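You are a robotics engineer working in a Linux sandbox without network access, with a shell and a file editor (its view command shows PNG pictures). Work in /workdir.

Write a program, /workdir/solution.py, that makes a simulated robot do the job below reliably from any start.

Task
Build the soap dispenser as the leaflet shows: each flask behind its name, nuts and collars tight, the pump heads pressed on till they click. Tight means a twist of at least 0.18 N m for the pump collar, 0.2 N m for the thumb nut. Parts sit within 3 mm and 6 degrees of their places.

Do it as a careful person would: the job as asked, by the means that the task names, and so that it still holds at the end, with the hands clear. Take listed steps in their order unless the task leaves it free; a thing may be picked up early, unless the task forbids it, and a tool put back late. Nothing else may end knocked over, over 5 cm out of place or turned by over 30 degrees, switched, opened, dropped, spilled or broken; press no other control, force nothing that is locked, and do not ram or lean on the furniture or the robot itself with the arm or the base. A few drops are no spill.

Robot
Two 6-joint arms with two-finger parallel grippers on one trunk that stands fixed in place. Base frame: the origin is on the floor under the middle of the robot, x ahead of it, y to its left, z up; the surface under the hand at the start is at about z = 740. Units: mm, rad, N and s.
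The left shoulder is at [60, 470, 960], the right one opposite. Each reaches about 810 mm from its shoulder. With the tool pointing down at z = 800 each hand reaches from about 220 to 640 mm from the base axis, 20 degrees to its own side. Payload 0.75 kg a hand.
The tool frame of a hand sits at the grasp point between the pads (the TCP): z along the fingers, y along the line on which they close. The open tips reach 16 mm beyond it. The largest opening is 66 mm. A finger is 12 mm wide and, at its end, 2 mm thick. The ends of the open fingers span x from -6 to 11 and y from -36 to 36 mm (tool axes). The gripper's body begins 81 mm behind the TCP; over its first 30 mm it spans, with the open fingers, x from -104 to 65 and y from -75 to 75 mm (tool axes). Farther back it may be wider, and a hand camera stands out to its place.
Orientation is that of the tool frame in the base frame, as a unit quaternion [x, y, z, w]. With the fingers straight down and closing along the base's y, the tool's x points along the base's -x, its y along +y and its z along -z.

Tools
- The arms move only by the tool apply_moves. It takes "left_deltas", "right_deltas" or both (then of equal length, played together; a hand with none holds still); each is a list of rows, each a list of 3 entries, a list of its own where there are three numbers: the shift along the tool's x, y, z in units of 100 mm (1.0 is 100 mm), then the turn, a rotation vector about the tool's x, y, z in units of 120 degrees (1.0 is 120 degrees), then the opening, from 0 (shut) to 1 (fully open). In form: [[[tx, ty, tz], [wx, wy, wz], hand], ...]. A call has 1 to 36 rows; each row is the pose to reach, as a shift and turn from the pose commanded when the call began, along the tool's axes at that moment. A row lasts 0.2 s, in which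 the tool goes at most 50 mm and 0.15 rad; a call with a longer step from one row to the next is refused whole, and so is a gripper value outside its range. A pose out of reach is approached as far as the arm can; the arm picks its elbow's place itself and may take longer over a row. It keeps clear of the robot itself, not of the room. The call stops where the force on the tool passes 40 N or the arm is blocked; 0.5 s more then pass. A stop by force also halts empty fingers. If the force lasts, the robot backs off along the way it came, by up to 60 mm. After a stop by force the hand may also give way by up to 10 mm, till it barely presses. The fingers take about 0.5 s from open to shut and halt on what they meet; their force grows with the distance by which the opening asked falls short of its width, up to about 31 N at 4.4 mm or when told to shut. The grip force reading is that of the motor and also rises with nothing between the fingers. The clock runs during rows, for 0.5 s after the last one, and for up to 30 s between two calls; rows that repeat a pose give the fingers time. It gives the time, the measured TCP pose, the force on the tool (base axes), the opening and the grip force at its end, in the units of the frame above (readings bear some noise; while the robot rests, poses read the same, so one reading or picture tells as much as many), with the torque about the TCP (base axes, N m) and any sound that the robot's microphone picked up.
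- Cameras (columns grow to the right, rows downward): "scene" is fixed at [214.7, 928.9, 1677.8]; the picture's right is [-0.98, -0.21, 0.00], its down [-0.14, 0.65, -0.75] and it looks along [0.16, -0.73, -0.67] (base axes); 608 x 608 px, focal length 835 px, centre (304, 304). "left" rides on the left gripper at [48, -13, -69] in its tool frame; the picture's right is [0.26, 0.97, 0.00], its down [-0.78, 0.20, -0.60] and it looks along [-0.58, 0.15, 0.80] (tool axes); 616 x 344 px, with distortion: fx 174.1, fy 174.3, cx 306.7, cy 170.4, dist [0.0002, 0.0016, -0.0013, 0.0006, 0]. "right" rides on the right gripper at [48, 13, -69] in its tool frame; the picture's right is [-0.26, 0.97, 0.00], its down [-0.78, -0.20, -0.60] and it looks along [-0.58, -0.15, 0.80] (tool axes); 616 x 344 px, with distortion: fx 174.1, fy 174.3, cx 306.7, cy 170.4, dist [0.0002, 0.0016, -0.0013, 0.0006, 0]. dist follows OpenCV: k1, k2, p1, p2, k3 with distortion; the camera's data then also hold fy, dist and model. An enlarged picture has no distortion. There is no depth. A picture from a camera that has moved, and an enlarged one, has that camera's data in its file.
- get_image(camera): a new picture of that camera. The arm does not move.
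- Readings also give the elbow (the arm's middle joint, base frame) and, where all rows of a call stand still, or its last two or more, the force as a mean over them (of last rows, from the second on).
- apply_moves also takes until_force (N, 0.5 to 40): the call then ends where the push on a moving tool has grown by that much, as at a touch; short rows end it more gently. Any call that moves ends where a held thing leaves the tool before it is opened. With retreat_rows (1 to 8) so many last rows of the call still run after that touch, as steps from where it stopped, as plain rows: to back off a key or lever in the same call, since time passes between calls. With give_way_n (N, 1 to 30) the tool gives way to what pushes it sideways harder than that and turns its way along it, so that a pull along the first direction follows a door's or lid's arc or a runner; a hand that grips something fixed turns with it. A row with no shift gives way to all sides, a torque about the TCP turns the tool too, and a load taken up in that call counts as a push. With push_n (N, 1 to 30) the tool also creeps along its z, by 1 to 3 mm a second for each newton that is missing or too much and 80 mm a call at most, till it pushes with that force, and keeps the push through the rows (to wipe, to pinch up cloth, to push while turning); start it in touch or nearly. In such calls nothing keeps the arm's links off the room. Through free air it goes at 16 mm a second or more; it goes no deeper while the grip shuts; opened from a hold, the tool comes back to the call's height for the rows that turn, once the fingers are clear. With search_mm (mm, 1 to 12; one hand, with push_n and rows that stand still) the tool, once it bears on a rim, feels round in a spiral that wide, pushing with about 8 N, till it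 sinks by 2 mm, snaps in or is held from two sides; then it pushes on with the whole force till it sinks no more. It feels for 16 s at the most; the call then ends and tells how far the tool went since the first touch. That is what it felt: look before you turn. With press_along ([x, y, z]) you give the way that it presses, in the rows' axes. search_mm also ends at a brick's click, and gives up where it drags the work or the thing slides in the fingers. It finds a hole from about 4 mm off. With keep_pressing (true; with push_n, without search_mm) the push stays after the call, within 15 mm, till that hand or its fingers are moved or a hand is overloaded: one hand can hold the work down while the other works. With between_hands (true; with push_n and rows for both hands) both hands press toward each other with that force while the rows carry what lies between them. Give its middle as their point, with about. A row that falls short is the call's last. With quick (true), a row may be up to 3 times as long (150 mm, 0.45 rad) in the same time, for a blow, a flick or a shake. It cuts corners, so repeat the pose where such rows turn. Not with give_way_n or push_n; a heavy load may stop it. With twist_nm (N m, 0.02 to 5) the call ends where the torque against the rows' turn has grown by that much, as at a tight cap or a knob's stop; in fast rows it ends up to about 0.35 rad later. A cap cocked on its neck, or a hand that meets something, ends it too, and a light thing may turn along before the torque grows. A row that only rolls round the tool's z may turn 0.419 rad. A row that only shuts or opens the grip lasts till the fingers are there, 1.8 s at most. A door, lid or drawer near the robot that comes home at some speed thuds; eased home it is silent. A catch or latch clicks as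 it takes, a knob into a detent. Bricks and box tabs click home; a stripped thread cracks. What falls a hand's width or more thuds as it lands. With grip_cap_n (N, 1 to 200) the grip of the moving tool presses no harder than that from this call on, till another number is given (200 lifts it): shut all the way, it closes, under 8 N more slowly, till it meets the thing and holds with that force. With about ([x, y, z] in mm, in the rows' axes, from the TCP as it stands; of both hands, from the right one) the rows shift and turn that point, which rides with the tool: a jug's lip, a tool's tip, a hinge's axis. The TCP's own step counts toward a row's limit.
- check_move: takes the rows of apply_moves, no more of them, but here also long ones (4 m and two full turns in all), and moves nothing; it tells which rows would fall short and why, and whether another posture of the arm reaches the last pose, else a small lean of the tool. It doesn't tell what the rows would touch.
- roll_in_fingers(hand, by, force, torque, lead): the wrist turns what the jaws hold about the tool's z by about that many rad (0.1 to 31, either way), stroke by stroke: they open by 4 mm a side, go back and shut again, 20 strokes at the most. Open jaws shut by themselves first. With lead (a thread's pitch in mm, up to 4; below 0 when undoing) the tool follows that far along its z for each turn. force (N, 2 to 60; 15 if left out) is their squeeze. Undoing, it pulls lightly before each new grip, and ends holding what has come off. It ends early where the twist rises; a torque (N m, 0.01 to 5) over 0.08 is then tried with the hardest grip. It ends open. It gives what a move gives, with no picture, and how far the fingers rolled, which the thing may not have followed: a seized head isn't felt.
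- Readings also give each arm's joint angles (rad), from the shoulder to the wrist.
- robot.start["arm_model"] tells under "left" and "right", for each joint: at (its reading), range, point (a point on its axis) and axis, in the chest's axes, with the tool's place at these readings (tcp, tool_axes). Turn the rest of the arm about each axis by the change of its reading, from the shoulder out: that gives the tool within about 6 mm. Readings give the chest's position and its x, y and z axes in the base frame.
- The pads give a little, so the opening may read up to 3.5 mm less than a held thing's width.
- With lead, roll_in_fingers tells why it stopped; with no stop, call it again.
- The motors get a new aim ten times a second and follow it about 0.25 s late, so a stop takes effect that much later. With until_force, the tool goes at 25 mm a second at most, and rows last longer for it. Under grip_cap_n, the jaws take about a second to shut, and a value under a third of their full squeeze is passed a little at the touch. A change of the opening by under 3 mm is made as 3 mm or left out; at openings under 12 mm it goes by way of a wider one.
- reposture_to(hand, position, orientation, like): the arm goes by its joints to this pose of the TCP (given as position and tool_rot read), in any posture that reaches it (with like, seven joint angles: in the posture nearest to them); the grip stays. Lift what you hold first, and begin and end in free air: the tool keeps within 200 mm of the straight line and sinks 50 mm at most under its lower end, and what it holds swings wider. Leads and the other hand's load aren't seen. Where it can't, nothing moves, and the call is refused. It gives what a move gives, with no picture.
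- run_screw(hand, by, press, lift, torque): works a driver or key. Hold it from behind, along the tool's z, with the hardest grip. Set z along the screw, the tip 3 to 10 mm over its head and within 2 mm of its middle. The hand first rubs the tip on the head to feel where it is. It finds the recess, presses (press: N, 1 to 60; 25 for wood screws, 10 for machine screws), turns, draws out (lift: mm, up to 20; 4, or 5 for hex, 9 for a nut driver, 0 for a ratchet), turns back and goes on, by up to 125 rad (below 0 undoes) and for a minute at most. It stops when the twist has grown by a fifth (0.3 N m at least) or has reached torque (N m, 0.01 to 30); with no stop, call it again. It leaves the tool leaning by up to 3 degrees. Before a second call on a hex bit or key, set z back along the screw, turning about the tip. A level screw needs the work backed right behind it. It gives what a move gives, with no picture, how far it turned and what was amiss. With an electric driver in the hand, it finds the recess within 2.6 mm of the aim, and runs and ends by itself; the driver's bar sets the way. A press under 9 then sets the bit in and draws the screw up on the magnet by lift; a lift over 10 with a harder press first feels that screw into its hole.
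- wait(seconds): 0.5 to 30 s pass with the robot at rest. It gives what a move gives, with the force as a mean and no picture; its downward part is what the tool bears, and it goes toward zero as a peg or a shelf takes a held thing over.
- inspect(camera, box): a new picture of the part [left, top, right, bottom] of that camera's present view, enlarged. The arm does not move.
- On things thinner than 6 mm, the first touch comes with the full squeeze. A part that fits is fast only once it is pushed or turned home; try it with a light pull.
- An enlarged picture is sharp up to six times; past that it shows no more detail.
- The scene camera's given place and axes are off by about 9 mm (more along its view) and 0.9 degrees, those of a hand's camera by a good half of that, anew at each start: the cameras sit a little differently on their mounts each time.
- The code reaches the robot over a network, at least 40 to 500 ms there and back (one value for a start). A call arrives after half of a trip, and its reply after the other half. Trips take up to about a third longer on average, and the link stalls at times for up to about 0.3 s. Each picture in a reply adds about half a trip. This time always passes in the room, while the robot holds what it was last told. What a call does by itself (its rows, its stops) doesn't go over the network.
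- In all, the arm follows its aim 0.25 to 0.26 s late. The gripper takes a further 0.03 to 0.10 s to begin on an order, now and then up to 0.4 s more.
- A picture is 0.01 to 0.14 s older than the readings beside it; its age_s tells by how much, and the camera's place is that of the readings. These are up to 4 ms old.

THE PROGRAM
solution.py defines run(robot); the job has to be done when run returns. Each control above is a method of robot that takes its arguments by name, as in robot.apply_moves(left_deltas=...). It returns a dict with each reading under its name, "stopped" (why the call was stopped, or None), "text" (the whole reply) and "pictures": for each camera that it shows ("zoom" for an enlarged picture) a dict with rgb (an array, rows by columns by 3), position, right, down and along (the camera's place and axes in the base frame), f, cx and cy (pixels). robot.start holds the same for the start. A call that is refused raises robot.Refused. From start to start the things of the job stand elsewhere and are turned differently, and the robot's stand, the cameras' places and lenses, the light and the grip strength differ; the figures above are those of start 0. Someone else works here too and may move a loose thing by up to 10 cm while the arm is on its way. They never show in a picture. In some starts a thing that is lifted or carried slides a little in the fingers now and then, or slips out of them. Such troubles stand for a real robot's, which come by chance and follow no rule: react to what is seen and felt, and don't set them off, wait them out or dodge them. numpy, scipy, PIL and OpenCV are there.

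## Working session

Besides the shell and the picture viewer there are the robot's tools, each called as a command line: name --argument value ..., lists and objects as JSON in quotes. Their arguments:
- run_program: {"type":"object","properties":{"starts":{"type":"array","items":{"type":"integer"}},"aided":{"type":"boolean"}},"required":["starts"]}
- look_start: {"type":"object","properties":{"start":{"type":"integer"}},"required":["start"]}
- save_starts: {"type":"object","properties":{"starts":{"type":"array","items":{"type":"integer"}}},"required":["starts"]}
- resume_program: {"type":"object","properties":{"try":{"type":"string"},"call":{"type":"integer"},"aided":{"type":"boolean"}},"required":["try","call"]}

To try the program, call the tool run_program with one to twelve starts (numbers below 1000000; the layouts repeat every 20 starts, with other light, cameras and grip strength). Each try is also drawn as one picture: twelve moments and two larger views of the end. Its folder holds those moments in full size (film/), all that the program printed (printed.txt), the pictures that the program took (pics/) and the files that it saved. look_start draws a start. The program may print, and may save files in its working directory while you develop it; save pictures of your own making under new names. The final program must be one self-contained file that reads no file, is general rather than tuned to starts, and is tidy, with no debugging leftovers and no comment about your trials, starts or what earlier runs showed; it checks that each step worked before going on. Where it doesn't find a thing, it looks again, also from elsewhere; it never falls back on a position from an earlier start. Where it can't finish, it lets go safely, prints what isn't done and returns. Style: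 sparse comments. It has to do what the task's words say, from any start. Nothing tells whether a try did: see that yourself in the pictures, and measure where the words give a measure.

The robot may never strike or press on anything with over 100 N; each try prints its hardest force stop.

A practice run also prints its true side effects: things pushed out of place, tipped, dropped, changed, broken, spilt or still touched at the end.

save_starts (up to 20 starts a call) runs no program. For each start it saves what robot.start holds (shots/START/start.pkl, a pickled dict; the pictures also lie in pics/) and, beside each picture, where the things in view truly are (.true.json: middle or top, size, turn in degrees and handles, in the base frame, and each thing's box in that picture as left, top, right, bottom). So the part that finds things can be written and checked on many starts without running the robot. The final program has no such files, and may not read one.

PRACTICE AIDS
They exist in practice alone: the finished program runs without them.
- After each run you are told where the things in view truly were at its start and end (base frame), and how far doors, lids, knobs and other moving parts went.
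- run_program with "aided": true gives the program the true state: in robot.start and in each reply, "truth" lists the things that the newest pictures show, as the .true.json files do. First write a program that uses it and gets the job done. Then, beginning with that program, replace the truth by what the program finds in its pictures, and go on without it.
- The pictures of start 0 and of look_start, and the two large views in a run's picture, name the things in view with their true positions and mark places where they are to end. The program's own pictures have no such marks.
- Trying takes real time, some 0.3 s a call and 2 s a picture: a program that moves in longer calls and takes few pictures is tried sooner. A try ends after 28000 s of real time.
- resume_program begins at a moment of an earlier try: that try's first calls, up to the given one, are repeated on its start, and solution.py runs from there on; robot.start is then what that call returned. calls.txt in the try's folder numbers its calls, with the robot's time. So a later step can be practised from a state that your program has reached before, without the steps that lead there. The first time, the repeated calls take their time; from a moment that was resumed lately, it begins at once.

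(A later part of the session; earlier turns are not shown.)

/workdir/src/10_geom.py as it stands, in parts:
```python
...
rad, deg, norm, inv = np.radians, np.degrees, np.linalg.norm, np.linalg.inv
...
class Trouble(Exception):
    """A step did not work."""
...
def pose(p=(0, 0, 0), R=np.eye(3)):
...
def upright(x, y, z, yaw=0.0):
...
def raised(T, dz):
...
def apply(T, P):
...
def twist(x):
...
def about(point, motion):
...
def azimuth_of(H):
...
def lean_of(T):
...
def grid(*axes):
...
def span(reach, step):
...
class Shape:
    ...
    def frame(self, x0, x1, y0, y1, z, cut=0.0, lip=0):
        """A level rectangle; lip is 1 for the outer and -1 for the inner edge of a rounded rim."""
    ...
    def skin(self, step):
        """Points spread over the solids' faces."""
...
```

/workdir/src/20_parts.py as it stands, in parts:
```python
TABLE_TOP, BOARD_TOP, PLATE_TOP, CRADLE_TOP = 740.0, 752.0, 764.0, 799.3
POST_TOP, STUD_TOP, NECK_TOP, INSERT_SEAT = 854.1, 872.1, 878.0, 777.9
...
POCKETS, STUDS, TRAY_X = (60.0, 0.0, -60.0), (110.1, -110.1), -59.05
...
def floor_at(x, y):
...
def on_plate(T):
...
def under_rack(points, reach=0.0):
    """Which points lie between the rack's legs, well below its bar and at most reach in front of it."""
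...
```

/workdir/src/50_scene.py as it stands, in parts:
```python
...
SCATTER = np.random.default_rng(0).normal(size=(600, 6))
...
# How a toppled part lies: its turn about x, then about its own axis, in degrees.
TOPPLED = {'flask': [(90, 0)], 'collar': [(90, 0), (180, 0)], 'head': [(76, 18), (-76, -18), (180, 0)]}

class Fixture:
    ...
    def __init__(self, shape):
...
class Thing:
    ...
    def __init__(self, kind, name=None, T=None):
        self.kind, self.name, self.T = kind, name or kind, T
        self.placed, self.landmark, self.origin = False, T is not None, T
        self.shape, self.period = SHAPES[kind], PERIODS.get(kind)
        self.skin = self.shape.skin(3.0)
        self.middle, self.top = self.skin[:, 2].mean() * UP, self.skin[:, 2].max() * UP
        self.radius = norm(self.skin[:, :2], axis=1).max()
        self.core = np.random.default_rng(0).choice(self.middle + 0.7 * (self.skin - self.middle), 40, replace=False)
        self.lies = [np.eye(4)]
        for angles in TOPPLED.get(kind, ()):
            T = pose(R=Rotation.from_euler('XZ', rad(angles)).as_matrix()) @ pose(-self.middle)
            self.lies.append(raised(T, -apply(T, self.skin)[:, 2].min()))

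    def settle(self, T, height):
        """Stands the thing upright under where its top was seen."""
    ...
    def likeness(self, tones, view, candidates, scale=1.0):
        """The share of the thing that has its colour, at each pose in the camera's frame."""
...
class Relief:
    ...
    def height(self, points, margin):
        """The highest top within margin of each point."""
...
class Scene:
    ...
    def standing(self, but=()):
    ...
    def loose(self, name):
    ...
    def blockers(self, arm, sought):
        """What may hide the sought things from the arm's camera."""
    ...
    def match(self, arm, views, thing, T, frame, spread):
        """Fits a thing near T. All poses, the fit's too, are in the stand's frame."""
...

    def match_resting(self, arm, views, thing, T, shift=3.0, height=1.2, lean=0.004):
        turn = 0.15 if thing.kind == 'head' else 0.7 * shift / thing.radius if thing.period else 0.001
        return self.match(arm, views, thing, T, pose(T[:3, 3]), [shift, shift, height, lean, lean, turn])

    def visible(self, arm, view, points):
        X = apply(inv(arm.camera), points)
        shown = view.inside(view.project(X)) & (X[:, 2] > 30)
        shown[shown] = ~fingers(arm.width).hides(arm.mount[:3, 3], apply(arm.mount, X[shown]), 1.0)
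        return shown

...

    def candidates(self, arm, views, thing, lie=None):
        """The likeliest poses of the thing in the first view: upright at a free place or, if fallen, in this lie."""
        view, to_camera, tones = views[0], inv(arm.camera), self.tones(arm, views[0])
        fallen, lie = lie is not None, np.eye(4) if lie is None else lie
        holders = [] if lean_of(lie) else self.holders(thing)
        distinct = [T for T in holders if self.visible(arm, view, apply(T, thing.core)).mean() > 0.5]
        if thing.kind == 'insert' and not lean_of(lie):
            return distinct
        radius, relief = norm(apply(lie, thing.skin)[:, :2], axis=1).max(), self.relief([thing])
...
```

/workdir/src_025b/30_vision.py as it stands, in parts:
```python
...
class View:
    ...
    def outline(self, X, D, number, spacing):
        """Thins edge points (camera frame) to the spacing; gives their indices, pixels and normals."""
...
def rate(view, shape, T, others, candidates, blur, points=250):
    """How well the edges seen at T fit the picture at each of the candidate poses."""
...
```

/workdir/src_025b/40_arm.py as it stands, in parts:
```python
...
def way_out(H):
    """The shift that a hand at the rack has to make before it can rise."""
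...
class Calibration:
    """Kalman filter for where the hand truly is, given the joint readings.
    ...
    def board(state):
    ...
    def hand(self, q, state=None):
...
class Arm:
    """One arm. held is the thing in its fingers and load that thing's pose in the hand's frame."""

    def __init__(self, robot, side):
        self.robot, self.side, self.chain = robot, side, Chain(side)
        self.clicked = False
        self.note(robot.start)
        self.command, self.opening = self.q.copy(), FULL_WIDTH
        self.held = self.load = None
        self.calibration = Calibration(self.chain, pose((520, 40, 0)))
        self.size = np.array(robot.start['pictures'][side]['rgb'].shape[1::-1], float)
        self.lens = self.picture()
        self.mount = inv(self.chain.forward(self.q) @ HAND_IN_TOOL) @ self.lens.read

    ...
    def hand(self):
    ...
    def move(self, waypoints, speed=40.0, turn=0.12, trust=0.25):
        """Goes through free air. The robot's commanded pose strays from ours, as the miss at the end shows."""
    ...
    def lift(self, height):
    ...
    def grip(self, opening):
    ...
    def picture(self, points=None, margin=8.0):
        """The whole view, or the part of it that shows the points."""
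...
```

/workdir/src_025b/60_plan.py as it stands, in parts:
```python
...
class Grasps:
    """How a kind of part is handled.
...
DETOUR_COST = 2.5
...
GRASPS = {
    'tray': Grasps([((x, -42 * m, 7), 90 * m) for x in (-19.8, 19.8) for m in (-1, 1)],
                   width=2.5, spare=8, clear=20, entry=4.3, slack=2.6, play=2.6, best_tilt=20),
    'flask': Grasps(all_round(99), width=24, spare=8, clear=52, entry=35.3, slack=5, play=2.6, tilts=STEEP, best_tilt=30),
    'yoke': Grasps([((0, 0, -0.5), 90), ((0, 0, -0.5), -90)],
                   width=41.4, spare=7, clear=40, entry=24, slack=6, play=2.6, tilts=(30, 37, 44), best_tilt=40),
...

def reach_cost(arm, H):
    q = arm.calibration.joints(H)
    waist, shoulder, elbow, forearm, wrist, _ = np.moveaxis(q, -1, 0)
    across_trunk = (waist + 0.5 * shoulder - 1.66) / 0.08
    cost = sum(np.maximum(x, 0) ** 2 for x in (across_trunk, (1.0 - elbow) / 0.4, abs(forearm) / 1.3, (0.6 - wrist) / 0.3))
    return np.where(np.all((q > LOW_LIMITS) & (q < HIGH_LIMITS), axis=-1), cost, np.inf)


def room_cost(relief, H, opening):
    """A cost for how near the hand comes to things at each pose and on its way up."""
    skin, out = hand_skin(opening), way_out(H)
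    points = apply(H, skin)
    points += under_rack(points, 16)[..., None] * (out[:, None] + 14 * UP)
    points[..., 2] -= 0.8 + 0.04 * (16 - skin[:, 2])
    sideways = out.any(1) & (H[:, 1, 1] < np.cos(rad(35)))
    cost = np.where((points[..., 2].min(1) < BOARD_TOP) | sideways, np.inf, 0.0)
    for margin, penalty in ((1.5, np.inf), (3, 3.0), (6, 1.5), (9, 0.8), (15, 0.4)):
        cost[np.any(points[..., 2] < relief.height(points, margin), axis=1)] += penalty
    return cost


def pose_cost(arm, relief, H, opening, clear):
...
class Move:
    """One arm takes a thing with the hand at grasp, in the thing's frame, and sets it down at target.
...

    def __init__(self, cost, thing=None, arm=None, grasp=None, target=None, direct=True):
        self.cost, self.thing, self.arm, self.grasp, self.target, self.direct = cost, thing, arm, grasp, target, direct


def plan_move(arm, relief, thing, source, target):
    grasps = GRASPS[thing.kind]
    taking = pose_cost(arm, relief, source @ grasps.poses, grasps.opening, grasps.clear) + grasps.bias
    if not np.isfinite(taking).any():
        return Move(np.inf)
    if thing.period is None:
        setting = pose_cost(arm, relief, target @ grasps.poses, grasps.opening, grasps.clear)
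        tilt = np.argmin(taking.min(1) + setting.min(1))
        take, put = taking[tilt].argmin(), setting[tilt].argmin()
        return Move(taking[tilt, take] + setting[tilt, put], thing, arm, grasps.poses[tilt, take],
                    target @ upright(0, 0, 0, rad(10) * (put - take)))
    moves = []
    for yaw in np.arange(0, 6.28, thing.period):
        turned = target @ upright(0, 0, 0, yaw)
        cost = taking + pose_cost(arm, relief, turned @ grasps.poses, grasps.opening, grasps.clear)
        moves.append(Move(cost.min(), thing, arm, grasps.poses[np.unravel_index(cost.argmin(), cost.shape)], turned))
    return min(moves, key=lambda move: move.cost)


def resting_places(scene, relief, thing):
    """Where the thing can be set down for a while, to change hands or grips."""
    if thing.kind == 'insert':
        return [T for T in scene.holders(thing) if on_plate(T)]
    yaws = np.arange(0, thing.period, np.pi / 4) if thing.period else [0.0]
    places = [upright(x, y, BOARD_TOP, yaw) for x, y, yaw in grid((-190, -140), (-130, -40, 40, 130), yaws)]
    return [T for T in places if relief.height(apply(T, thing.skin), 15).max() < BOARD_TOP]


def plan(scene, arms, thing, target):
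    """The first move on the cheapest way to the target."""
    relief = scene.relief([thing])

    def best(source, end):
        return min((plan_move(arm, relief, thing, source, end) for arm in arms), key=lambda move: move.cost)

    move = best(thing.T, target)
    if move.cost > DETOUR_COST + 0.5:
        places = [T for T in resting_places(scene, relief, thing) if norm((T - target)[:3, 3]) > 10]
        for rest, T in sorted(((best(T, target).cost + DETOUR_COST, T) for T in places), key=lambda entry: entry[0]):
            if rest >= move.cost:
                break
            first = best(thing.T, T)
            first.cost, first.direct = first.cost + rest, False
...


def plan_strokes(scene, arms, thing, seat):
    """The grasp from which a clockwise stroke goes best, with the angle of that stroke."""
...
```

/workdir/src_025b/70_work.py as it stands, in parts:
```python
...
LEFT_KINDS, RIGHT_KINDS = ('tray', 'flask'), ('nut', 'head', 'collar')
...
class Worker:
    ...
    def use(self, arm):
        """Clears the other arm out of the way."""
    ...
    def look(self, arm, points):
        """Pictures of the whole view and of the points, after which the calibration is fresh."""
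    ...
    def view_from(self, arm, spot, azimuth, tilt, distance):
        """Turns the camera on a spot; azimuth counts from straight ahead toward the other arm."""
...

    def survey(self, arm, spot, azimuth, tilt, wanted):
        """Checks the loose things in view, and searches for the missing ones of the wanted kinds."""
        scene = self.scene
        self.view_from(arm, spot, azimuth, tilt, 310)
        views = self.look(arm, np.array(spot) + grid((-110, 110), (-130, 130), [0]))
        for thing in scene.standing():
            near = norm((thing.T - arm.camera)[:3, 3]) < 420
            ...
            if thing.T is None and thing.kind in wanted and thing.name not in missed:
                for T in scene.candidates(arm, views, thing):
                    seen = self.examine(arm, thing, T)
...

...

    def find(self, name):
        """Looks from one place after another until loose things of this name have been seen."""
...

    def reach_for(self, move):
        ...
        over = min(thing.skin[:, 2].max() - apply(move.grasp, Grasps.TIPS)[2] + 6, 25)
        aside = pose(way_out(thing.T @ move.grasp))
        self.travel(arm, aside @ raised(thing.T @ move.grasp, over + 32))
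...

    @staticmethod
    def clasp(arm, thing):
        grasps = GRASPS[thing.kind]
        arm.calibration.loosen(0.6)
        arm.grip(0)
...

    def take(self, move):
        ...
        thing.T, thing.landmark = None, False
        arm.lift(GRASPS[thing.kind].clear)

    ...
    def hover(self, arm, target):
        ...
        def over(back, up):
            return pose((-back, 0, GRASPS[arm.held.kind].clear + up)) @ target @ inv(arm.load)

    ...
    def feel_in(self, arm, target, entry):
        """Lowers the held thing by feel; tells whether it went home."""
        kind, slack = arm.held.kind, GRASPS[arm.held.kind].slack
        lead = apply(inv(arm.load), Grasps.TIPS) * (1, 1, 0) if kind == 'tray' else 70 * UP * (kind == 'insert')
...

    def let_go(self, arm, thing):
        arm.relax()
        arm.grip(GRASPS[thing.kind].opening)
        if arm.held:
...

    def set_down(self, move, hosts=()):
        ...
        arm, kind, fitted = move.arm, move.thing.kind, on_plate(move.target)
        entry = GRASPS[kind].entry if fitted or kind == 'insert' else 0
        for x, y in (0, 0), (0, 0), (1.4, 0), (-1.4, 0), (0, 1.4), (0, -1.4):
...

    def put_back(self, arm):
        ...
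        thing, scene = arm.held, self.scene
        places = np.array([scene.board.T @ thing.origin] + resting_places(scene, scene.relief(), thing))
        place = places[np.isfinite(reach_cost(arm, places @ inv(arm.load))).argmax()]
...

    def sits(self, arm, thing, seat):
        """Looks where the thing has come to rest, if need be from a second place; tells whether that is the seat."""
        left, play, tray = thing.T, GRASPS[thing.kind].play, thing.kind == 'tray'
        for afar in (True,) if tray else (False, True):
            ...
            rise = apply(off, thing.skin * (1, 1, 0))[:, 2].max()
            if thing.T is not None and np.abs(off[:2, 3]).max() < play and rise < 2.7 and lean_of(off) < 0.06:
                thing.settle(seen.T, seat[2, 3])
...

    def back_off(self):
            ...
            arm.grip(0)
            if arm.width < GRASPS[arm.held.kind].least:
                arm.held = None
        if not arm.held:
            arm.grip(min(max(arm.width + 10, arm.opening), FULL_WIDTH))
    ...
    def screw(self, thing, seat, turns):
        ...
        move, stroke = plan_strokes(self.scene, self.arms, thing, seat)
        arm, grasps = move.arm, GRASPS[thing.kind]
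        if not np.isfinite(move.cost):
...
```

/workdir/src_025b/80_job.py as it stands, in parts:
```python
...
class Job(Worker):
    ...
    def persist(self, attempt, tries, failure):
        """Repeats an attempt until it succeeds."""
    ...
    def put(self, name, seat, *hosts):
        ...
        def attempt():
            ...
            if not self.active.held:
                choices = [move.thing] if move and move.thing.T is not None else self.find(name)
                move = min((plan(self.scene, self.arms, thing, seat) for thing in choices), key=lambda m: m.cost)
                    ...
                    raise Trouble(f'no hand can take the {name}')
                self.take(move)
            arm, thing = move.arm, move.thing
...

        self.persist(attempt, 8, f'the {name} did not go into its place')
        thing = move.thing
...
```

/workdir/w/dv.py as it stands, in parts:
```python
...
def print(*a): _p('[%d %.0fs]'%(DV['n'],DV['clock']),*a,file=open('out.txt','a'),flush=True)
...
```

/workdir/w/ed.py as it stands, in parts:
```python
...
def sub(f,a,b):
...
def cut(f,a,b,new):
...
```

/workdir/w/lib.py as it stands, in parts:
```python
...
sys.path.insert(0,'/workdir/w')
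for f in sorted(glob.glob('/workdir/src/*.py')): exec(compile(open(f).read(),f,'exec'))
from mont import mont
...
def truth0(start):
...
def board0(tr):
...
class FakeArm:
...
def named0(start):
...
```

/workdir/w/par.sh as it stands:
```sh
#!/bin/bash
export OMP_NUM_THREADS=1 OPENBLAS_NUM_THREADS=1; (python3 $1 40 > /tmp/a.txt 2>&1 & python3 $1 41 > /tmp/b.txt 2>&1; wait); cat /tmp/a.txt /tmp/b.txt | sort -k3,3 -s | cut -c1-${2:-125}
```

```bash
cd /workdir; cat w/ed.py; cat > /tmp/p1.py <<'EOF'
exec(open('/workdir/w/ed.py').read())
import os
def S(f,a,b):
    p='/workdir/src/'+f;t=open(p).read();assert t.count(a)==1,(f,a[:60],t.count(a));open(p,'w').write(t.replace(a,b))
def C(f,a,b,new):
    p='/workdir/src/'+f;t=open(p).read();i=t.index(a);j=t.index(b,i) if b else len(t);open(p,'w').write(t[:i]+new+t[j:])
f='50_scene.py'
S(f,"""TOPPLED = {'flask': [(90, 0)], 'collar': [(90, 0), (180, 0)], 'head': [(76, 18), (-76, -18), (180, 0)]}""",
"""TOPPLED = {'flask': [(90, 0)], 'insert': [(85, 0)], 'collar': [(90, 0), (180, 0)],
           'head': [(76, 18), (-76, -18), (90, 0), (180, 0)]}""")
S(f,"""        self.placed, self.landmark, self.origin = False, T is not None, T
""","""        self.placed, self.landmark, self.origin, self.lost_at = False, T is not None, T, None
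""")
S(f,"""    def match_resting(self, arm, views, thing, T, shift=3.0, height=1.2, lean=0.004):
""","""    def match_resting(self, arm, views, thing, T, shift=3.0, height=1.2, lean=0.004):
        if lean_of(T) > 0.15:
            return self.match(arm, views, thing, T, pose(apply(T, thing.middle)), [shift, shift, 2, 0.06, 0.06, 0.06])
""")
S(f,"""    def visible(self, arm, view, points):
""","""    def match_fallen(self, arm, thing, T):
        \"\"\"Fits a thing that lies only roughly like T.\"\"\"
        size = min(norm(thing.skin - thing.middle, axis=1).max(), 60)
        view, to_camera = arm.picture(apply(T, thing.skin), 8 + 0.3 * size), inv(arm.camera)
        others, spread = self.blockers(arm, [thing]), np.array(2 * [2 + 0.12 * size] + [5, 0.2, 0.2, 0.2])
        for scale, blur in ((1, 7), (0.6, 5), (0.35, 3.5), (0.2, 2.5)):
            poses = about(apply(T, thing.middle), twist(scale * spread * SCATTER)) @ T
            T = poses[rate(view, thing.shape, to_camera @ T, others, to_camera @ poses, blur).argmax()]
        return self.match(arm, [view], thing, T, pose(apply(T, thing.middle)), [3, 3, 3, 0.08, 0.08, 0.08])

    def bears(self, thing, T):
        \"\"\"Whether the thing would rest on something at T, neither afloat nor sunk in.\"\"\"
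        points = apply(T, thing.skin)
        gaps = points[:, 2] - np.maximum(floor_at(*points[:, :2].T), self.relief([thing]).height(points, 0))
        return gaps.min() < 7 and np.mean(gaps < -7) < 0.15

    def visible(self, arm, view, points):
""")
C(f,"    def candidates(self",None,'''    def floor(self, thing):
        """Points on the board and the table at which the thing could stand."""
        step = 3.0 if thing.radius < 20 else 4.0
        spots = grid(np.arange(-280, 120, step), span(420, step))
        spots = apply(self.board.T, np.c_[spots, floor_at(*spots.T)])
        return spots[(self.relief([thing]).height(spots, 6) < BOARD_TOP) | under_rack(spots, 12)]

    def ground(self, thing, middle, reach):
        """Points round the middle onto which the thing may have fallen."""
        spots = middle[:2] + grid(span(reach, 3.5), span(reach, 3.5))
        flat = self.relief([other for other in self.things if other.kind not in ('tray', 'yoke')]).height(spots, 0)
        spots = np.c_[spots, np.maximum(floor_at(*spots.T), flat * (flat < 785))]
        return spots[self.relief([thing]).height(spots, 0) <= spots[:, 2]]

    def candidates(self, arm, view, thing, spots, lie=np.eye(4), bulk=0.0):
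        """The likeliest poses of the thing in this lie: in a holder or on one of the spots.

        bulk is the weight given to its colour filling the whole outline.
        """
        to_camera, tones = inv(arm.camera), self.tones(arm, view)
        holders = [] if lean_of(lie) else self.holders(thing)
        distinct = [T for T in holders if self.visible(arm, view, apply(T, thing.core)).mean() > 0.5]
        if thing.kind == 'insert' and not lean_of(lie):
            return distinct
        radius = norm(apply(lie, thing.skin)[:, :2], axis=1).max()
        period = 2 * np.pi if abs(lie[2, 2]) < 0.5 else thing.period
        spots, found = spots[self.visible(arm, view, spots + apply(lie, thing.middle))], []
        for yaw in np.arange(0, period, 7 / radius) if period else [0.0]:
            poses = upright(*spots.T, yaw) @ lie
            like = thing.likeness(tones, view, to_camera @ poses)
            poses, like = poses[like > 0.45], like[like > 0.45]
            cells = np.unique(np.round(poses[:, :2, 3] / 90), axis=0, return_inverse=True)[1].ravel()
            for cell in np.unique(cells):
                here = np.flatnonzero(cells == cell)
                C = to_camera @ poses[here]
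                score = rate(view, thing.shape, C[len(C) // 2], [], C, 1.3, 90) + 0.1 * like[here]
                if bulk:
                    score += bulk * thing.likeness(tones, view, C, 1.35)
                found += [(score[k], poses[here[k]]) for k in np.argsort(-score)[:12]]
        for _, T in sorted(found, key=lambda entry: -entry[0]):
            if len(distinct) < 4 and all(np.abs(apply(T, thing.core) - apply(U, thing.core)).max() > 9 for U in distinct):
                distinct.append(T)
        return distinct
''')

f='60_plan.py'
S(f,"""def reach_cost(arm, H):""",'''def crosswise(kind, point, width):
    """Grasps from all sides that close along the x of a toppled part."""
    usual = GRASPS[kind]
    return Grasps([(point, 90), (point, -90)], width, 8, usual.clear, usual.entry, usual.slack, usual.play,
                  tilts=tuple(np.arange(7.5, 360, 15)))


RIGHTING = {'flask': [crosswise('flask', (0, 0, 101), 24), crosswise('flask', (0, 0, 60), 43.6)],
            'insert': [crosswise('insert', (0, 0, 108.5), 13.9)],
            'collar': [crosswise('collar', (0, 0, 8), 33.4)],
            'head': [crosswise('head', (-10.5, 0, 17.3), 45.8)]}


def reach_cost(arm, H):''')
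S(f,"""    sideways = out.any(1) & (H[:, 1, 1] < np.cos(rad(35)))
    cost = np.where((points[..., 2].min(1) < BOARD_TOP) | sideways, np.inf, 0.0)
""","""    sideways = out.any(1) & (H[:, 1, 1] < np.cos(rad(35)))
    sunk = floor_at(points[..., 0], points[..., 1]) - points[..., 2]
    cost = np.where(np.any(sunk > 6 * (skin[:, 2] > 0), axis=1) | sideways, np.inf, 6.0 * np.any(sunk > 0, axis=1))
""")
S(f,"""    def __init__(self, cost, thing=None, arm=None, grasp=None, target=None, direct=True):
        self.cost, self.thing, self.arm, self.grasp, self.target, self.direct = cost, thing, arm, grasp, target, direct
""","""    def __init__(self, cost, thing, arm=None, grasp=None, target=None, direct=True, grasps=None):
        self.cost, self.thing, self.arm, self.grasp, self.target, self.direct = cost, thing, arm, grasp, target, direct
        self.grasps = grasps or GRASPS[thing.kind]
""")
S(f,"return Move(np.inf)","return Move(np.inf, thing)")
C(f,"def resting_places(","    def best(source, end):",'''def resting_places(scene, relief, thing, period, lie=np.eye(4)):
    """Where the thing can be set down for a while, to change hands or grips, turned by less than period."""
    turns = [upright(0, 0, 0, yaw) @ lie for yaw in np.arange(0, period or 0.1, np.pi / 4)]
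    if thing.kind == 'insert' and not lean_of(lie):
        return [T @ turn for T in scene.holders(thing) if on_plate(T) for turn in turns]
    places = [upright(x, y, BOARD_TOP) @ turn for x, y in grid((-190, -140), (-130, -40, 40, 130)) for turn in turns]
    return [T for T in places if relief.height(apply(T, thing.skin), 15).max() < BOARD_TOP]


def plan_righting(scene, arms, thing):
    """The first move on the cheapest way to stand a toppled thing up."""
    relief = scene.relief([thing])
    rests = np.array([thing.T] + [T for lie in thing.lies for T in resting_places(scene, relief, thing, 2 * np.pi, lie)])
    options = [(arm, grasps, grasp) for arm in arms for grasps in RIGHTING[thing.kind] for grasp in np.vstack(grasps.poses)]
    costs = []
    for arm, grasps, grasp in options:
        H = rests @ grasp
        slant = 3 * (1 + H[:, 2, 2]) + (H[:, 2, 1] * grasps.width / 10) ** 2
        costs.append(pose_cost(arm, relief, H, grasps.opening, grasps.clear) + slant)
    costs, remaining = np.array(costs), np.where(rests[:, 2, 2] > 0.99, 0, np.inf)
    for _ in range(3):
        onward = (costs + remaining).min(1) + DETOUR_COST
        remaining = np.minimum(remaining, (costs.T + onward).min(1))
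    best = (costs[:, 0] + onward).argmin()
    arm, grasps, grasp = options[best]
    return Move(remaining[0], thing, arm, grasp, rests[(costs[best] + remaining).argmin()], False, grasps)


def plan(scene, arms, thing, target):
    """The first move on the cheapest way to the target."""
    if lean_of(thing.T) > 0.6 and thing.kind in RIGHTING:
        return plan_righting(scene, arms, thing)
    relief = scene.relief([thing])

''')
S(f,"resting_places(scene, relief, thing) if norm","resting_places(scene, relief, thing, thing.period) if norm")

f='40_arm.py'
S(f,'''"""One arm. held is the thing in its fingers and load that thing's pose in the hand's frame."""''',
  '''"""One arm. held is the thing in its fingers, load its pose in the hand's frame and grasps how it is handled."""''')
S(f,"self.held = self.load = None","self.held = self.load = self.grasps = None")

f='70_work.py'
S(f,"""        self.view_from(arm, spot, azimuth, tilt, 310)
        views = self.look(arm, np.array(spot) + grid((-110, 110), (-130, 130), [0]))
""","""        views = self.overlook(arm, spot, azimuth, tilt, 310)
""")
S(f,"""    def survey(self, arm,""","""    def overlook(self, arm, spot, azimuth, tilt, distance):
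        self.view_from(arm, spot, azimuth, tilt, distance)
        return self.look(arm, np.array(spot) + grid((-110, 110), (-130, 130), [0]))

    def survey(self, arm,""")
S(f,"scene.candidates(arm, views, thing):","scene.candidates(arm, views[0], thing, scene.floor(thing)):")
C(f,"    def find(self, name):","        aside = pose(way_out(thing.T",'''    def viewpoints(self, kind, hint):
        """The places to look from for a part of this kind, the most promising first."""
        near = [(arm, (-130, -240 * arm.chain.sign, 760), 10, 8) for arm in self.arms]
        far = [(arm, (-20, -245 * arm.chain.sign, 790), 10, 18) for arm in self.arms]
        middle = [(arm, (-150, -30 * arm.chain.sign, 760), 25, 10) for arm in self.arms]
        aslant = [(arm, (-60, -280 * arm.chain.sign, 770), 50, 10) for arm in self.arms]
        places = (far + near if kind in ('flask', 'insert') else near + far) + middle + aslant
        if hint is None:
            return sorted(places, key=lambda place: (place[0] is self.left) != (kind in LEFT_KINDS))
        return sorted(places, key=lambda place: norm(place[1][:2] - hint))

    def comb(self, arm, thing, spot, azimuth, tilt, distance, reach):
        """Where a fallen thing seems to lie within reach of the spot, the likeliest pose first."""
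        scene = self.scene
        view, spots = self.overlook(arm, spot, azimuth, tilt, distance)[0], scene.ground(thing, spot, reach)
        fits = [scene.match_fallen(arm, thing, T) for lie in thing.lies for T in scene.candidates(arm, view, thing, spots, lie, 0.3)]
        fits.sort(key=lambda seen: -seen.merit)
        return [seen for seen in fits if seen.share > 0.64 and seen.count > 60 and scene.bears(thing, seen.T)]

    def recover(self, thing):
        """Searches for a thing that may lie anyhow; what looks like it is checked from nearer by."""
        hint, thing.lost_at = thing.lost_at, None
        for arm, spot, azimuth, tilt in self.viewpoints(thing.kind, hint):
            for rough in self.comb(arm, thing, spot, azimuth, tilt, 310, 200)[:2]:
                distance = 160 + norm(thing.skin - thing.middle, axis=1).max()
                fits = self.comb(arm, thing, apply(rough.T, thing.middle), 55 - azimuth, 20, distance, 22)
                if fits and fits[0].share > 0.72:
                    thing.T = fits[0].T
                    if lean_of(thing.T) * thing.radius < 3:
                        thing.settle(thing.T, thing.T[2, 3])
                    return True
        return False

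    def find(self, name):
        """Looks from one place after another until loose things of this name have been seen."""
        wanted = self.scene.loose(name)
        for thing in wanted:
            if thing.lost_at is not None and self.recover(thing):
                return [thing]
        kind, known = wanted[0].kind, [thing.T[:2, 3] for thing in wanted if thing.T is not None]
        for arm, spot, azimuth, tilt in self.viewpoints(kind, np.mean(known, axis=0) if known else None):
            self.survey(arm, spot, azimuth, tilt, (LEFT_KINDS if arm is self.left else RIGHT_KINDS) + (kind,))
            found = [thing for thing in wanted if thing.T is not None]
            if found:
                return found
        if self.recover(wanted[0]):
            return wanted[:1]
        raise Trouble(f'no {name} was found')

    def reach_for(self, move):
        """Brings the open fingers round the thing."""
        arm, thing = move.arm, move.thing
        self.use(arm)
        arm.grasps, arm.opening = move.grasps, move.grasps.opening
        over = min(apply(thing.T, thing.skin)[:, 2].max() - apply(thing.T @ move.grasp, Grasps.TIPS)[2] + 6, 25)
''')
S(f,"""    def clasp(arm, thing):
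        grasps = GRASPS[thing.kind]
""","""    def clasp(arm, thing):
        grasps = arm.grasps
""")
S(f,"arm.lift(GRASPS[thing.kind].clear)","arm.lift(arm.grasps.clear)")
S(f,"GRASPS[arm.held.kind].clear + up","arm.grasps.clear + up")
S(f,"GRASPS[arm.held.kind].slack","arm.grasps.slack")
S(f,"arm.grip(GRASPS[thing.kind].opening)","arm.grip(arm.grasps.opening)")
S(f,"entry = GRASPS[kind].entry","entry = arm.grasps.entry")
S(f,"resting_places(scene, scene.relief(), thing))","resting_places(scene, scene.relief(), thing, thing.period))")
S(f,"GRASPS[thing.kind].play","arm.grasps.play")
S(f,"and lean_of(off) < 0.06:","and lean_of(seen.T) < 0.06:")
S(f,"""            if arm.width < GRASPS[arm.held.kind].least:
                arm.held = None
""","""            if arm.width < arm.grasps.least:
                arm.held.lost_at, arm.held = arm.hand[:2, 3], None
""")
S(f,"arm, grasps = move.arm, GRASPS[thing.kind]","arm, grasps = move.arm, move.grasps")
f='80_job.py'
S(f,"self.persist(attempt, 8,","self.persist(attempt, 10,")
EOF
python3 /tmp/p1.py; grep -n "GRASPS\[" src/*.py | cut -c1-140; cat w/mock.py | head -40; cat w/lib.py | cut -c1-160 | head -40
```

```text
import re
def sub(f,a,b):
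    s=open(f).read();assert s.count(a)==1,(f,a,s.count(a));open(f,'w').write(s.replace(a,b))
def cut(f,a,b,new):
    s=open(f).read();i=s.index(a);j=s.index(b,i) if b else len(s);open(f,'w').write(s[:i]+new+s[j:])
src/60_plan.py:44:    usual = GRASPS[kind]
src/60_plan.py:94:        self.grasps = grasps or GRASPS[thing.kind]
src/60_plan.py:98:    grasps = GRASPS[thing.kind]
src/60_plan.py:167:    relief, grasps, options = scene.relief([thing]), GRASPS[thing.kind], []
# offline smoke test of solution.py: perfect kinematic arm, vision stubbed. usage: mock.py layout
import sys,pickle,os,json,time
import numpy as np
lay=int(sys.argv[1]);os.makedirs('/tmp/mock',exist_ok=True);os.chdir('/tmp/mock');os.system('rm -f /tmp/mock/*')
L={};exec(open('/workdir/w/lib.py').read(),L)
exec(compile(open('/workdir/solution.py').read(),'solution.py','exec'))
st=pickle.load(open(f'/workdir/shots/{lay}/start.pkl','rb'));B=L['board0'](L['truth0'](lay));PARTS=L['named0'](lay)
class Mock:
    class Refused(Exception): pass
    def __init__(s):
        s.start=st;s.r=dict(st);s.t=0;s.tw=0;s.floor=None;s.want=20
        s.cmd={k:pose(st[k+'_position'],Rotation.from_quat(st[k+'_tool_rot']).as_matrix()) for k in('left','right')}
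    def inspect(s,camera,box): s.t+=.15;return {'pictures':{'zoom':st['pictures'][camera]},'text':''}
    def apply_moves(s,**k):
        sd='left' if 'left_deltas' in k else 'right';rows=k[sd+'_deltas'];json.dumps(k);assert 1<=len(rows)<=36
        P=[np.eye(4)]+[twist(np.r_[np.array(r[0])*100,np.array(r[1])*rad(120)]) for r in rows]
        for a,b in zip(P,P[1:]):
            d=untwist(inv(a)@b);assert norm(d[:3])<=50 and norm(d[3:])<=.15,d
        assert all(0<=r[2]<=1 for r in rows)
        T=s.cmd[sd]=s.cmd[sd]@P[-1];s.t+=.2*len(rows)+.7;r=s.r=dict(s.r);r['stopped']=None;r['text']='';r['clock']=s.t
        if s.floor: T=raised(T,max(0,s.floor(T)))
        if 'twist_nm' in k:
            s.tw+=1
            if s.tw%8 in(6,7,0): r['stopped']='twist';r['text']='torque grew'
        if 'push' in os.environ.get('M','')+'push' and getattr(s,'pushing',0): r['text']='heard: snap'
        r[sd+'_position']=list(T[:3,3]);r[sd+'_tool_rot']=list(Rotation.from_matrix(T[:3,:3]).as_quat());r[sd+'_grip_width']=max(66*rows[-1][2],s.want-1.5)
        return r
M=Mock()
def cal(self,arm):
    arm.calibration=Calibration(arm.chain,B);self.view_from(arm,(-40,0,770),25,20,370);return True
Worker.calibrate=cal
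Scene.sight=lambda *a:True
Scene.match=lambda self,arm,views,thing,T,*a,**k:Fit(T,1.0,200,np.eye(6)*1e-4)
def sv(self,arm,spot,az,tilt,wanted):
    self.view_from(arm,spot,az,tilt,310)
    for t in self.scene.things:
        if t.T is None and t.kind in wanted and not any(a.held is t for a in self.arms):
            for i,(n,k,T) in enumerate(PARTS):
                if k==t.kind and (k!='flask' or n==t.name): t.T=T;PARTS.pop(i);break
Worker.survey=sv
# dev helpers on top of the program's sources
import sys,pickle,time,glob,os,json
sys.path.insert(0,'/workdir/w')
for f in sorted(glob.glob('/workdir/src/*.py')): exec(compile(open(f).read(),f,'exec'))
from mont import mont
np.set_printoptions(precision=2,suppress=True,linewidth=200)
def draw(view,items,others=(),gain=0.7):
    im=(255*(view.rgb[:,:,::-1]/255.)**gain).astype('uint8').copy()
    for k,(s,T) in enumerate(items):
        P,D,n=seen_edges(s,T,[(a,b,-.25) for a,b in items if a is not s or b is not T]+list(others))
        keep,uv,nn=view.outline(apply(T,P),D@T[:3,:3].T,n,4)
        for u,v in np.round(uv).astype(int): im[v,u]=(0,0,255);im[v,u+1]=(0,0,255)
    return im
def truth0(start):
    T={}
    for c in ['scene','left','right']:
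        for t in json.load(open(f'/workdir/shots/{start%20}/pics/000_{c}.true.json'))['things']: T[(t['name'],tuple(t['centre']))]=t
    return list(T.values())
KIND={'locking yoke':'yoke','thumb nut':'nut','pump collar':'collar','pump head':'head','pump insert':'insert','drip tray':'tray'}
def board0(tr):
    y=[a for a in tr if a['name']=='locking yoke'][0]
    R=rot_z(rad(y['yaw']+90));return pose(np.array(y['centre'])*[1,1,0]+R@[205.3,0,0],R)
def parts0(tr,B):
    return [(KIND.get(t['name'],'flask'),inv(B)@upright(t['centre'][0],t['centre'][1],t['foot_top_z'][0],rad(t['yaw']+90))@pose([10.6*(t['name']=='pump head'),0
def plot(series,title='',size=(300,240),lines=False,lim=None):
    W,H=size;im=np.full((H,W,3),255,np.uint8);X=np.concatenate([s[0] for s in series]);Y=np.concatenate([s[1] for s in series])
    x0,x1,y0,y1=lim or (X.min(),X.max()+1e-9,Y.min(),Y.max()+1e-9)
    px=lambda x,y:(int(8+(x-x0)/(x1-x0)*(W-16)),int(H-16-(y-y0)/(y1-y0)*(H-34)))
    cv2.line(im,px(x0,0),px(x1,0),(200,200,200));cv2.line(im,px(0,y0),px(0,y1),(200,200,200))
    for (x,y),c in zip(series,[(200,0,0),(0,0,220),(0,150,0),(150,0,150),(0,150,200),(0,0,0)]*3):
        P=[px(a,b) for a,b in zip(x,y)]
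        for p in P: cv2.circle(im,p,2,c,-1)
        if lines: cv2.polylines(im,[np.array(P)],False,c)
    cv2.putText(im,f'{title} y {y0:.2f}..{y1:.2f}',(20,12),0,.42,(0,0,0));cv2.putText(im,f'x {x0:.2f}..{x1:.2f}',(20,H-3),0,.42,(0,0,0));cv2.rectangle(im,(0,0),
class FakeArm:
    def __init__(s,side):
        s.side=side;s.chain=Chain(side);s.calibration=Calibration(s.chain,pose((520,40,0)));s.held=None
    hand=Arm.hand;camera=Arm.camera
    def load(s,r): s.q=r['q'];s.width=r['width'];s.mount=r['mount'];V=[View(p) for p in r['pics']];s.whole=V[0];return V
def named0(start):
```

```bash
cd /workdir; cat > /tmp/r1.py <<'EOF'
exec(open('/workdir/w/lib.py').read())
lay=int(sys.argv[1])-38;rng=np.random.default_rng(lay)
B=board0(truth0(lay));S=Scene();P=named0(lay)
for t in S.things:
    if t.T is None:
        for i,(n,k,T) in enumerate(P):
            if k==t.kind and (k!='flask' or n==t.name): t.T=T;P.pop(i);break
arms=[FakeArm('left'),FakeArm('right')]
for a in arms: a.calibration=Calibration(a.chain,B)
for kind,n in(('flask',5),('insert',3),('collar',3),('head',4)):
    if kind!='flask': S.things[4].T=upright(0,0,POST_TOP)
    th=[t for t in S.things if t.kind==kind][0];keep=th.T
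    for i in range(n):
        lie=th.lies[1+i%(len(th.lies)-1)];R=S.relief([th])
        while True:
            T=upright(rng.uniform(-180,40),rng.uniform(130,300)*(1 if kind=='flask' else -1),752,rng.uniform(0,6.28))@lie
            if R.height(apply(T,th.skin),1.5).max()<752: break
        th.T=T;out='%s lean %.0f at %s:'%(kind,deg(lean_of(T)),T[:2,3].round())
        for k in range(4):
            t0=time.time();m=plan_righting(S,arms,th)
            if not np.isfinite(m.cost): out+=' INF';break
            tl=lambda H:deg(np.arctan2(-H[2,0],-H[2,2]))
            out+=' [%.0fs c%.1f %s w%.0f az%.0f t%.0f>az%.0f t%.0f lean%.0f]'%(time.time()-t0,m.cost,m.arm.side[0],m.grasps.width,deg(azimuth_of(th.T@m.grasp)),tl(th.T@m.grasp),deg(azimuth_of(m.target@m.grasp)),tl(m.target@m.grasp),deg(lean_of(m.target)));th.T=m.target
            if lean_of(th.T)<.1: break
        print(out,flush=True)
    th.T=keep
EOF
time w/par.sh /tmp/r1.py 200
```

```text
collar lean 180 at [-168. -210.]: [1s c16.5 r w33 az36 t-23>az-45 t-23 lean180] [1s c10.4 r w33 az135 t-38>az-45 t53 lean90] [1s c5.4 r w33 az135 t52>az135 t-38 lean0]
head lean 180 at [ -23. -207.]: INF
collar lean 180 at [ -77. -176.]: INF
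head lean 180 at [ -98. -175.]: [2s c12.7 r w46 az30 t7>az-0 t7 lean180] [2s c10.1 l w46 az180 t-38>az45 t53 lean90] [2s c5.0 l w46 az-135 t37>az-135 t-53 lean0]
head lean 76 at [-157. -228.]: [2s c12.3 r w46 az-22 t38>az135 t-38 lean0]
head lean 76 at [-122. -183.]: [2s c32.5 r w46 az128 t-22>az131 t-22 lean76] [2s c12.2 r w46 az131 t38>az135 t-38 lean0]
head lean 76 at [ -89. -154.]: [2s c12.7 r w46 az-133 t-23>az135 t53 lean0]
head lean 76 at [-169. -132.]: [2s c12.6 r w46 az-60 t-23>az135 t53 lean0]
insert lean 85 at [ -36. -137.]: [0s c5.6 r w14 az2 t33>az180 t-53 lean0]
insert lean 85 at [-247. -222.]: INF
insert lean 85 at [ -35. -221.]: INF
insert lean 85 at [-167. -267.]: INF
insert lean 85 at [   5. -371.]: INF
insert lean 85 at [-115. -135.]: INF
flask lean 90 at [-62. 217.]: INF
flask lean 90 at [ 69. 138.]: INF
flask lean 90 at [-39. 193.]: [0s c8.2 l w24 az-45 t52>az90 t-38 lean0]
flask lean 90 at [-19. 172.]: INF
flask lean 90 at [-97. 155.]: [0s c7.9 l w44 az-178 t-8>az90 t-8 lean90] [0s c5.4 r w44 az90 t37>az180 t-53 lean0]
collar lean 90 at [   6. -283.]: INF
collar lean 90 at [  -4. -238.]: INF
head lean 90 at [-139. -159.]: [2s c5.8 r w46 az-169 t-37>az-45 t53 lean0]
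flask lean 90 at [ 73. 147.]: INF
flask lean 90 at [-15. 160.]: INF
flask lean 90 at [-11. 162.]: [0s c6.5 l w44 az-3 t23>az180 t-67 lean0]
flask lean 90 at [-127.  184.]: [0s c9.8 l w24 az-176 t7>az180 t-83 lean0]
flask lean 90 at [-18. 145.]: [0s c7.6 l w44 az133 t8>az-90 t8 lean90] [0s c5.1 r w24 az-90 t-37>az135 t53 lean0]
collar lean 90 at [ -17. -221.]: INF
collar lean 90 at [ -27. -176.]: INF
head lean 90 at [  -6. -237.]: [2s c7.1 r w46 az-3 t37>az180 t-53 lean0]
real	0m18.340s
user	0m35.888s
sys	0m0.288s
```

```bash
cd /workdir; python3 - <<'EOF'
s=open('/tmp/r1.py').read()
s=s.replace("out+=' INF';break","""
                out+=' INF'
                for a in arms:
                    for g in RIGHTING[kind]:
                        H=th.T@np.vstack(g.poses);dn=H[:,2,2]<-.55;H=H[dn];rc=np.maximum(reach_cost(a,H),reach_cost(a,raised(H,g.clear)));rm=room_cost(R,H,g.opening)
                        out+=' %s%.0f reach %d room %d both %d/%d'%(a.side[0],g.width,np.isfinite(rc).sum(),np.isfinite(rm).sum(),np.isfinite(rc+rm).sum(),len(H))
                out+=' yaw %.0f'%deg(np.arctan2(th.T[1,2],th.T[0,2]));print(out);break""").replace("        print(out,flush=True)\n","")
open('/tmp/r2.py','w').write(s)
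EOF
w/par.sh /tmp/r2.py 220
```

```text
head lean 180 at [ -23. -207.]: INF l46 reach 0 room 0 both 0/16 r46 reach 10 room 0 both 0/16 yaw 11
collar lean 180 at [ -77. -176.]: INF l33 reach 1 room 0 both 0/16 r33 reach 12 room 0 both 0/16 yaw 121
insert lean 85 at [-247. -222.]: INF l14 reach 0 room 0 both 0/14 r14 reach 13 room 0 both 0/14 yaw 3
insert lean 85 at [ -35. -221.]: INF l14 reach 0 room 0 both 0/14 r14 reach 14 room 0 both 0/14 yaw 169
insert lean 85 at [-167. -267.]: INF l14 reach 0 room 0 both 0/14 r14 reach 10 room 0 both 0/14 yaw -5
insert lean 85 at [   5. -371.]: INF l14 reach 0 room 0 both 0/14 r14 reach 8 room 0 both 0/14 yaw 97
insert lean 85 at [-115. -135.]: INF l14 reach 0 room 0 both 0/14 r14 reach 4 room 0 both 0/14 yaw -2
flask lean 90 at [-62. 217.]: INF l24 reach 2 room 0 both 0/16 l44 reach 3 room 0 both 0/16 r24 reach 0 room 0 both 0/16 r44 reach 0 room 0 both 0/16 yaw -19
flask lean 90 at [ 69. 138.]: INF l24 reach 9 room 0 both 0/16 l44 reach 8 room 0 both 0/16 r24 reach 0 room 0 both 0/16 r44 reach 0 room 0 both 0/16 yaw 141
flask lean 90 at [-19. 172.]: INF l24 reach 6 room 0 both 0/16 l44 reach 8 room 0 both 0/16 r24 reach 0 room 0 both 0/16 r44 reach 0 room 0 both 0/16 yaw 3
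collar lean 90 at [   6. -283.]: INF l33 reach 0 room 1 both 0/16 r33 reach 3 room 1 both 0/16 yaw -156
collar lean 90 at [  -4. -238.]: INF l33 reach 0 room 2 both 0/16 r33 reach 3 room 2 both 0/16 yaw -145
flask lean 90 at [ 73. 147.]: INF l24 reach 11 room 0 both 0/16 l44 reach 9 room 0 both 0/16 r24 reach 0 room 0 both 0/16 r44 reach 0 room 0 both 0/16 yaw 143
flask lean 90 at [-15. 160.]: INF l24 reach 9 room 0 both 0/16 l44 reach 10 room 0 both 0/16 r24 reach 0 room 0 both 0/16 r44 reach 0 room 0 both 0/16 yaw 23
collar lean 90 at [ -17. -221.]: INF l33 reach 0 room 0 both 0/16 r33 reach 8 room 0 both 0/16 yaw 63
collar lean 90 at [ -27. -176.]: INF l33 reach 0 room 0 both 0/16 r33 reach 0 room 0 both 0/16 yaw -47
```

```bash
cd /workdir; cat >> w/ed.py <<'EOF'
def S(f,a,b): sub('/workdir/src/'+f,a,b)
def C(f,a,b,new): cut('/workdir/src/'+f,a,b,new)
EOF
cat > /tmp/p2.py <<'EOF'
exec(open('/workdir/w/ed.py').read())
f='60_plan.py'
C(f,"def crosswise(","def reach_cost",'''def crosswise(kind, points, width, azimuths=(-90, 90)):
    """Grasps on a toppled part, at every tilt to its axis."""
    usual = GRASPS[kind]
    return Grasps([(point, azimuth) for point in points for azimuth in azimuths], width, 6,
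                  usual.clear, usual.entry, usual.slack, usual.play, tuple(np.arange(7.5, 360, 15)))


RIGHTING = {'flask': [crosswise('flask', [(0, 0, 101)], 24), crosswise('flask', grid([0], (0, 10), (45, 65)), 43.6)],
            'insert': [crosswise('insert', [(0, 0, 108.5)], 13.9)],
            'collar': [crosswise('collar', [(0, 0, 8)], 33.4, range(0, 360, 45))],
            'head': [crosswise('head', [(-10.5, 0, 17.3)], 45.8)]}


''')
S(f,"def plan_strokes(",'''def plan_clearing(scene, arms, thing):
    """A move that takes the nearest loose neighbour away from a thing that is hemmed in."""
    def gap(T):
        return norm((apply(thing.T, thing.core) - T[:3, 3])[:, :2], axis=1).min()

    for other in sorted(scene.standing([thing]), key=lambda other: gap(other.T)):
        if not other.placed and not other.landmark and lean_of(other.T) < 0.1 and gap(other.T) < 45 + other.top[2] / 2:
            relief = scene.relief([other])
            moves = [plan_move(arm, relief, other, other.T, T) for arm in arms
                     for T in resting_places(scene, relief, other, other.period) if gap(T) > 110]
            if any(np.isfinite(move.cost) for move in moves):
                move = min(moves, key=lambda move: move.cost)
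                move.direct = False
                return move
    raise Trouble(f'no hand can take the {thing.name}')


def plan_strokes(''')
f='80_job.py'
C(f,"                choices = [move.thing]","                self.take(move)",'''                again = move and move.thing.name == name and move.thing.T is not None and np.isfinite(move.cost)
                choices = [move.thing] if again else self.find(name)
                move = min((plan(self.scene, self.arms, thing, seat) for thing in choices), key=lambda m: m.cost)
                if not np.isfinite(move.cost):
                    move = plan_clearing(self.scene, self.arms, move.thing)
''')
EOF
python3 /tmp/p2.py; python3 - <<'EOF'
s=open('/tmp/r1.py').read()
s=s.replace("for k in range(4):","for k in range(6):").replace("out+=' INF';break","""
                try: m=plan_clearing(S,arms,th);m.thing.T=m.target;out+=' clear '+m.thing.kind;continue
                except Trouble: out+=' INF';break""").replace("        th.T=T;out=","        K=[t.T for t in S.things];th.T=T;out=").replace("        print(out,flush=True)","        print(out,flush=True)\n        for t,T in zip(S.things,K): t.T=T")
s=s.replace("    if kind!='flask': S.things[4].T=upright(0,0,POST_TOP)","""    for t in S.things:
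        if t.kind in {'flask':('tray',),'insert':('flask','yoke','nut'),'collar':('insert',),'head':('collar',)}[kind]: t.T=upright(TRAY_X,0,764) if t.kind=='tray' else None;t.placed=True""")
s=s.replace("' [%.0fs c%.1f %s w%.0f az%.0f t%.0f>az%.0f t%.0f lean%.0f]'","' [%.0fs c%.0f %s%.0f %.0f/%.0f>%.0f/%.0f L%.0f]'")
open('/tmp/r1.py','w').write(s)
EOF
w/par.sh /tmp/r1.py 170
```

```text
collar lean 180 at [ -38. -167.]: [6s c13 r33 23/7>-90/7 L180] [6s c10 l33 -45/38>-135/-53 L90] [6s c5 l33 45/-37>90/53 L0]
head lean 180 at [-114. -140.]: [2s c10 r46 -178/-38>-45/53 L90] [2s c5 r46 -45/-37>-45/53 L0]
collar lean 180 at [ -25. -182.]: [6s c13 r33 -1/23>135/23 L180] [6s c10 l33 -0/38>-135/-53 L90] [6s c5 l33 45/-37>90/53 L0]
head lean 180 at [ -56. -243.]: [2s c13 r46 27/7>180/7 L180] [2s c10 l46 180/-38>-135/53 L90] [2s c5 l46 -135/-37>90/53 L0]
head lean 76 at [-157. -165.]: [2s c8 r46 25/-8>-0/68 L0]
head lean 76 at [-100. -174.]: [2s c17 r46 169/8>-4/8 L76] [2s c7 l46 176/-8>45/68 L0]
head lean 76 at [ -71. -169.]: INF
head lean 76 at [-192. -189.]: [2s c8 l46 2/-8>45/68 L0]
insert lean 85 at [ -83. -160.]: [0s c5 r14 163/-33>-0/53 L0]
insert lean 85 at [-182. -102.]: [0s c5 r14 94/33>180/-53 L0]
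insert lean 85 at [-197. -103.]: clear head [0s c6 r14 151/33>180/-53 L0]
insert lean 85 at [ -33. -190.]: clear collar clear collar INF
insert lean 85 at [-135. -288.]: [0s c6 l14 103/-33>-90/53 L0]
insert lean 85 at [-167. -267.]: clear head clear collar clear collar [0s c8 r14 175/2>180/-83 L0]
flask lean 90 at [-74. 201.]: [1s c5 l44 -157/-37>-135/53 L0]
flask lean 90 at [-107.  225.]: [1s c6 l24 172/-7>45/83 L0]
flask lean 90 at [-138.  132.]: [1s c6 l44 -146/37>-135/-53 L0]
flask lean 90 at [-120.  235.]: [1s c5 l24 79/-52>90/38 L0]
flask lean 90 at [-157.  230.]: [1s c7 l24 -12/-7>45/83 L0]
collar lean 90 at [-107. -140.]: [6s c11 r33 -36/23>45/23 L90] [6s c5 l33 45/-37>90/53 L0]
collar lean 90 at [ -52. -157.]: [6s c7 r33 2/8>90/8 L90] [6s c5 l33 90/-37>90/53 L0]
head lean 90 at [-179. -185.]: [2s c5 r46 -154/37>180/-53 L0]
flask lean 90 at [-111.  187.]: [1s c5 l44 -162/-22>90/68 L0]
flask lean 90 at [-22. 152.]: [1s c6 l44 174/-22>90/68 L0]
flask lean 90 at [-150.  144.]: [1s c5 l24 -84/37>-90/-53 L0]
flask lean 90 at [ 73. 147.]: clear flask [1s c7 l44 -37/37>-90/-53 L0]
flask lean 90 at [-15. 160.]: clear flask [1s c7 l44 -157/7>90/7 L90] [1s c4 l44 90/52>-45/-38 L0]
collar lean 90 at [ -41. -200.]: [6s c7 r33 5/8>45/8 L90] [6s c5 l33 45/-37>90/53 L0]
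collar lean 90 at [  -4. -213.]: [6s c8 r33 12/23>45/23 L90] [6s c5 l33 -135/-37>90/53 L0]
head lean 90 at [ -18. -232.]: [2s c5 r46 -31/52>-135/-38 L0]
```

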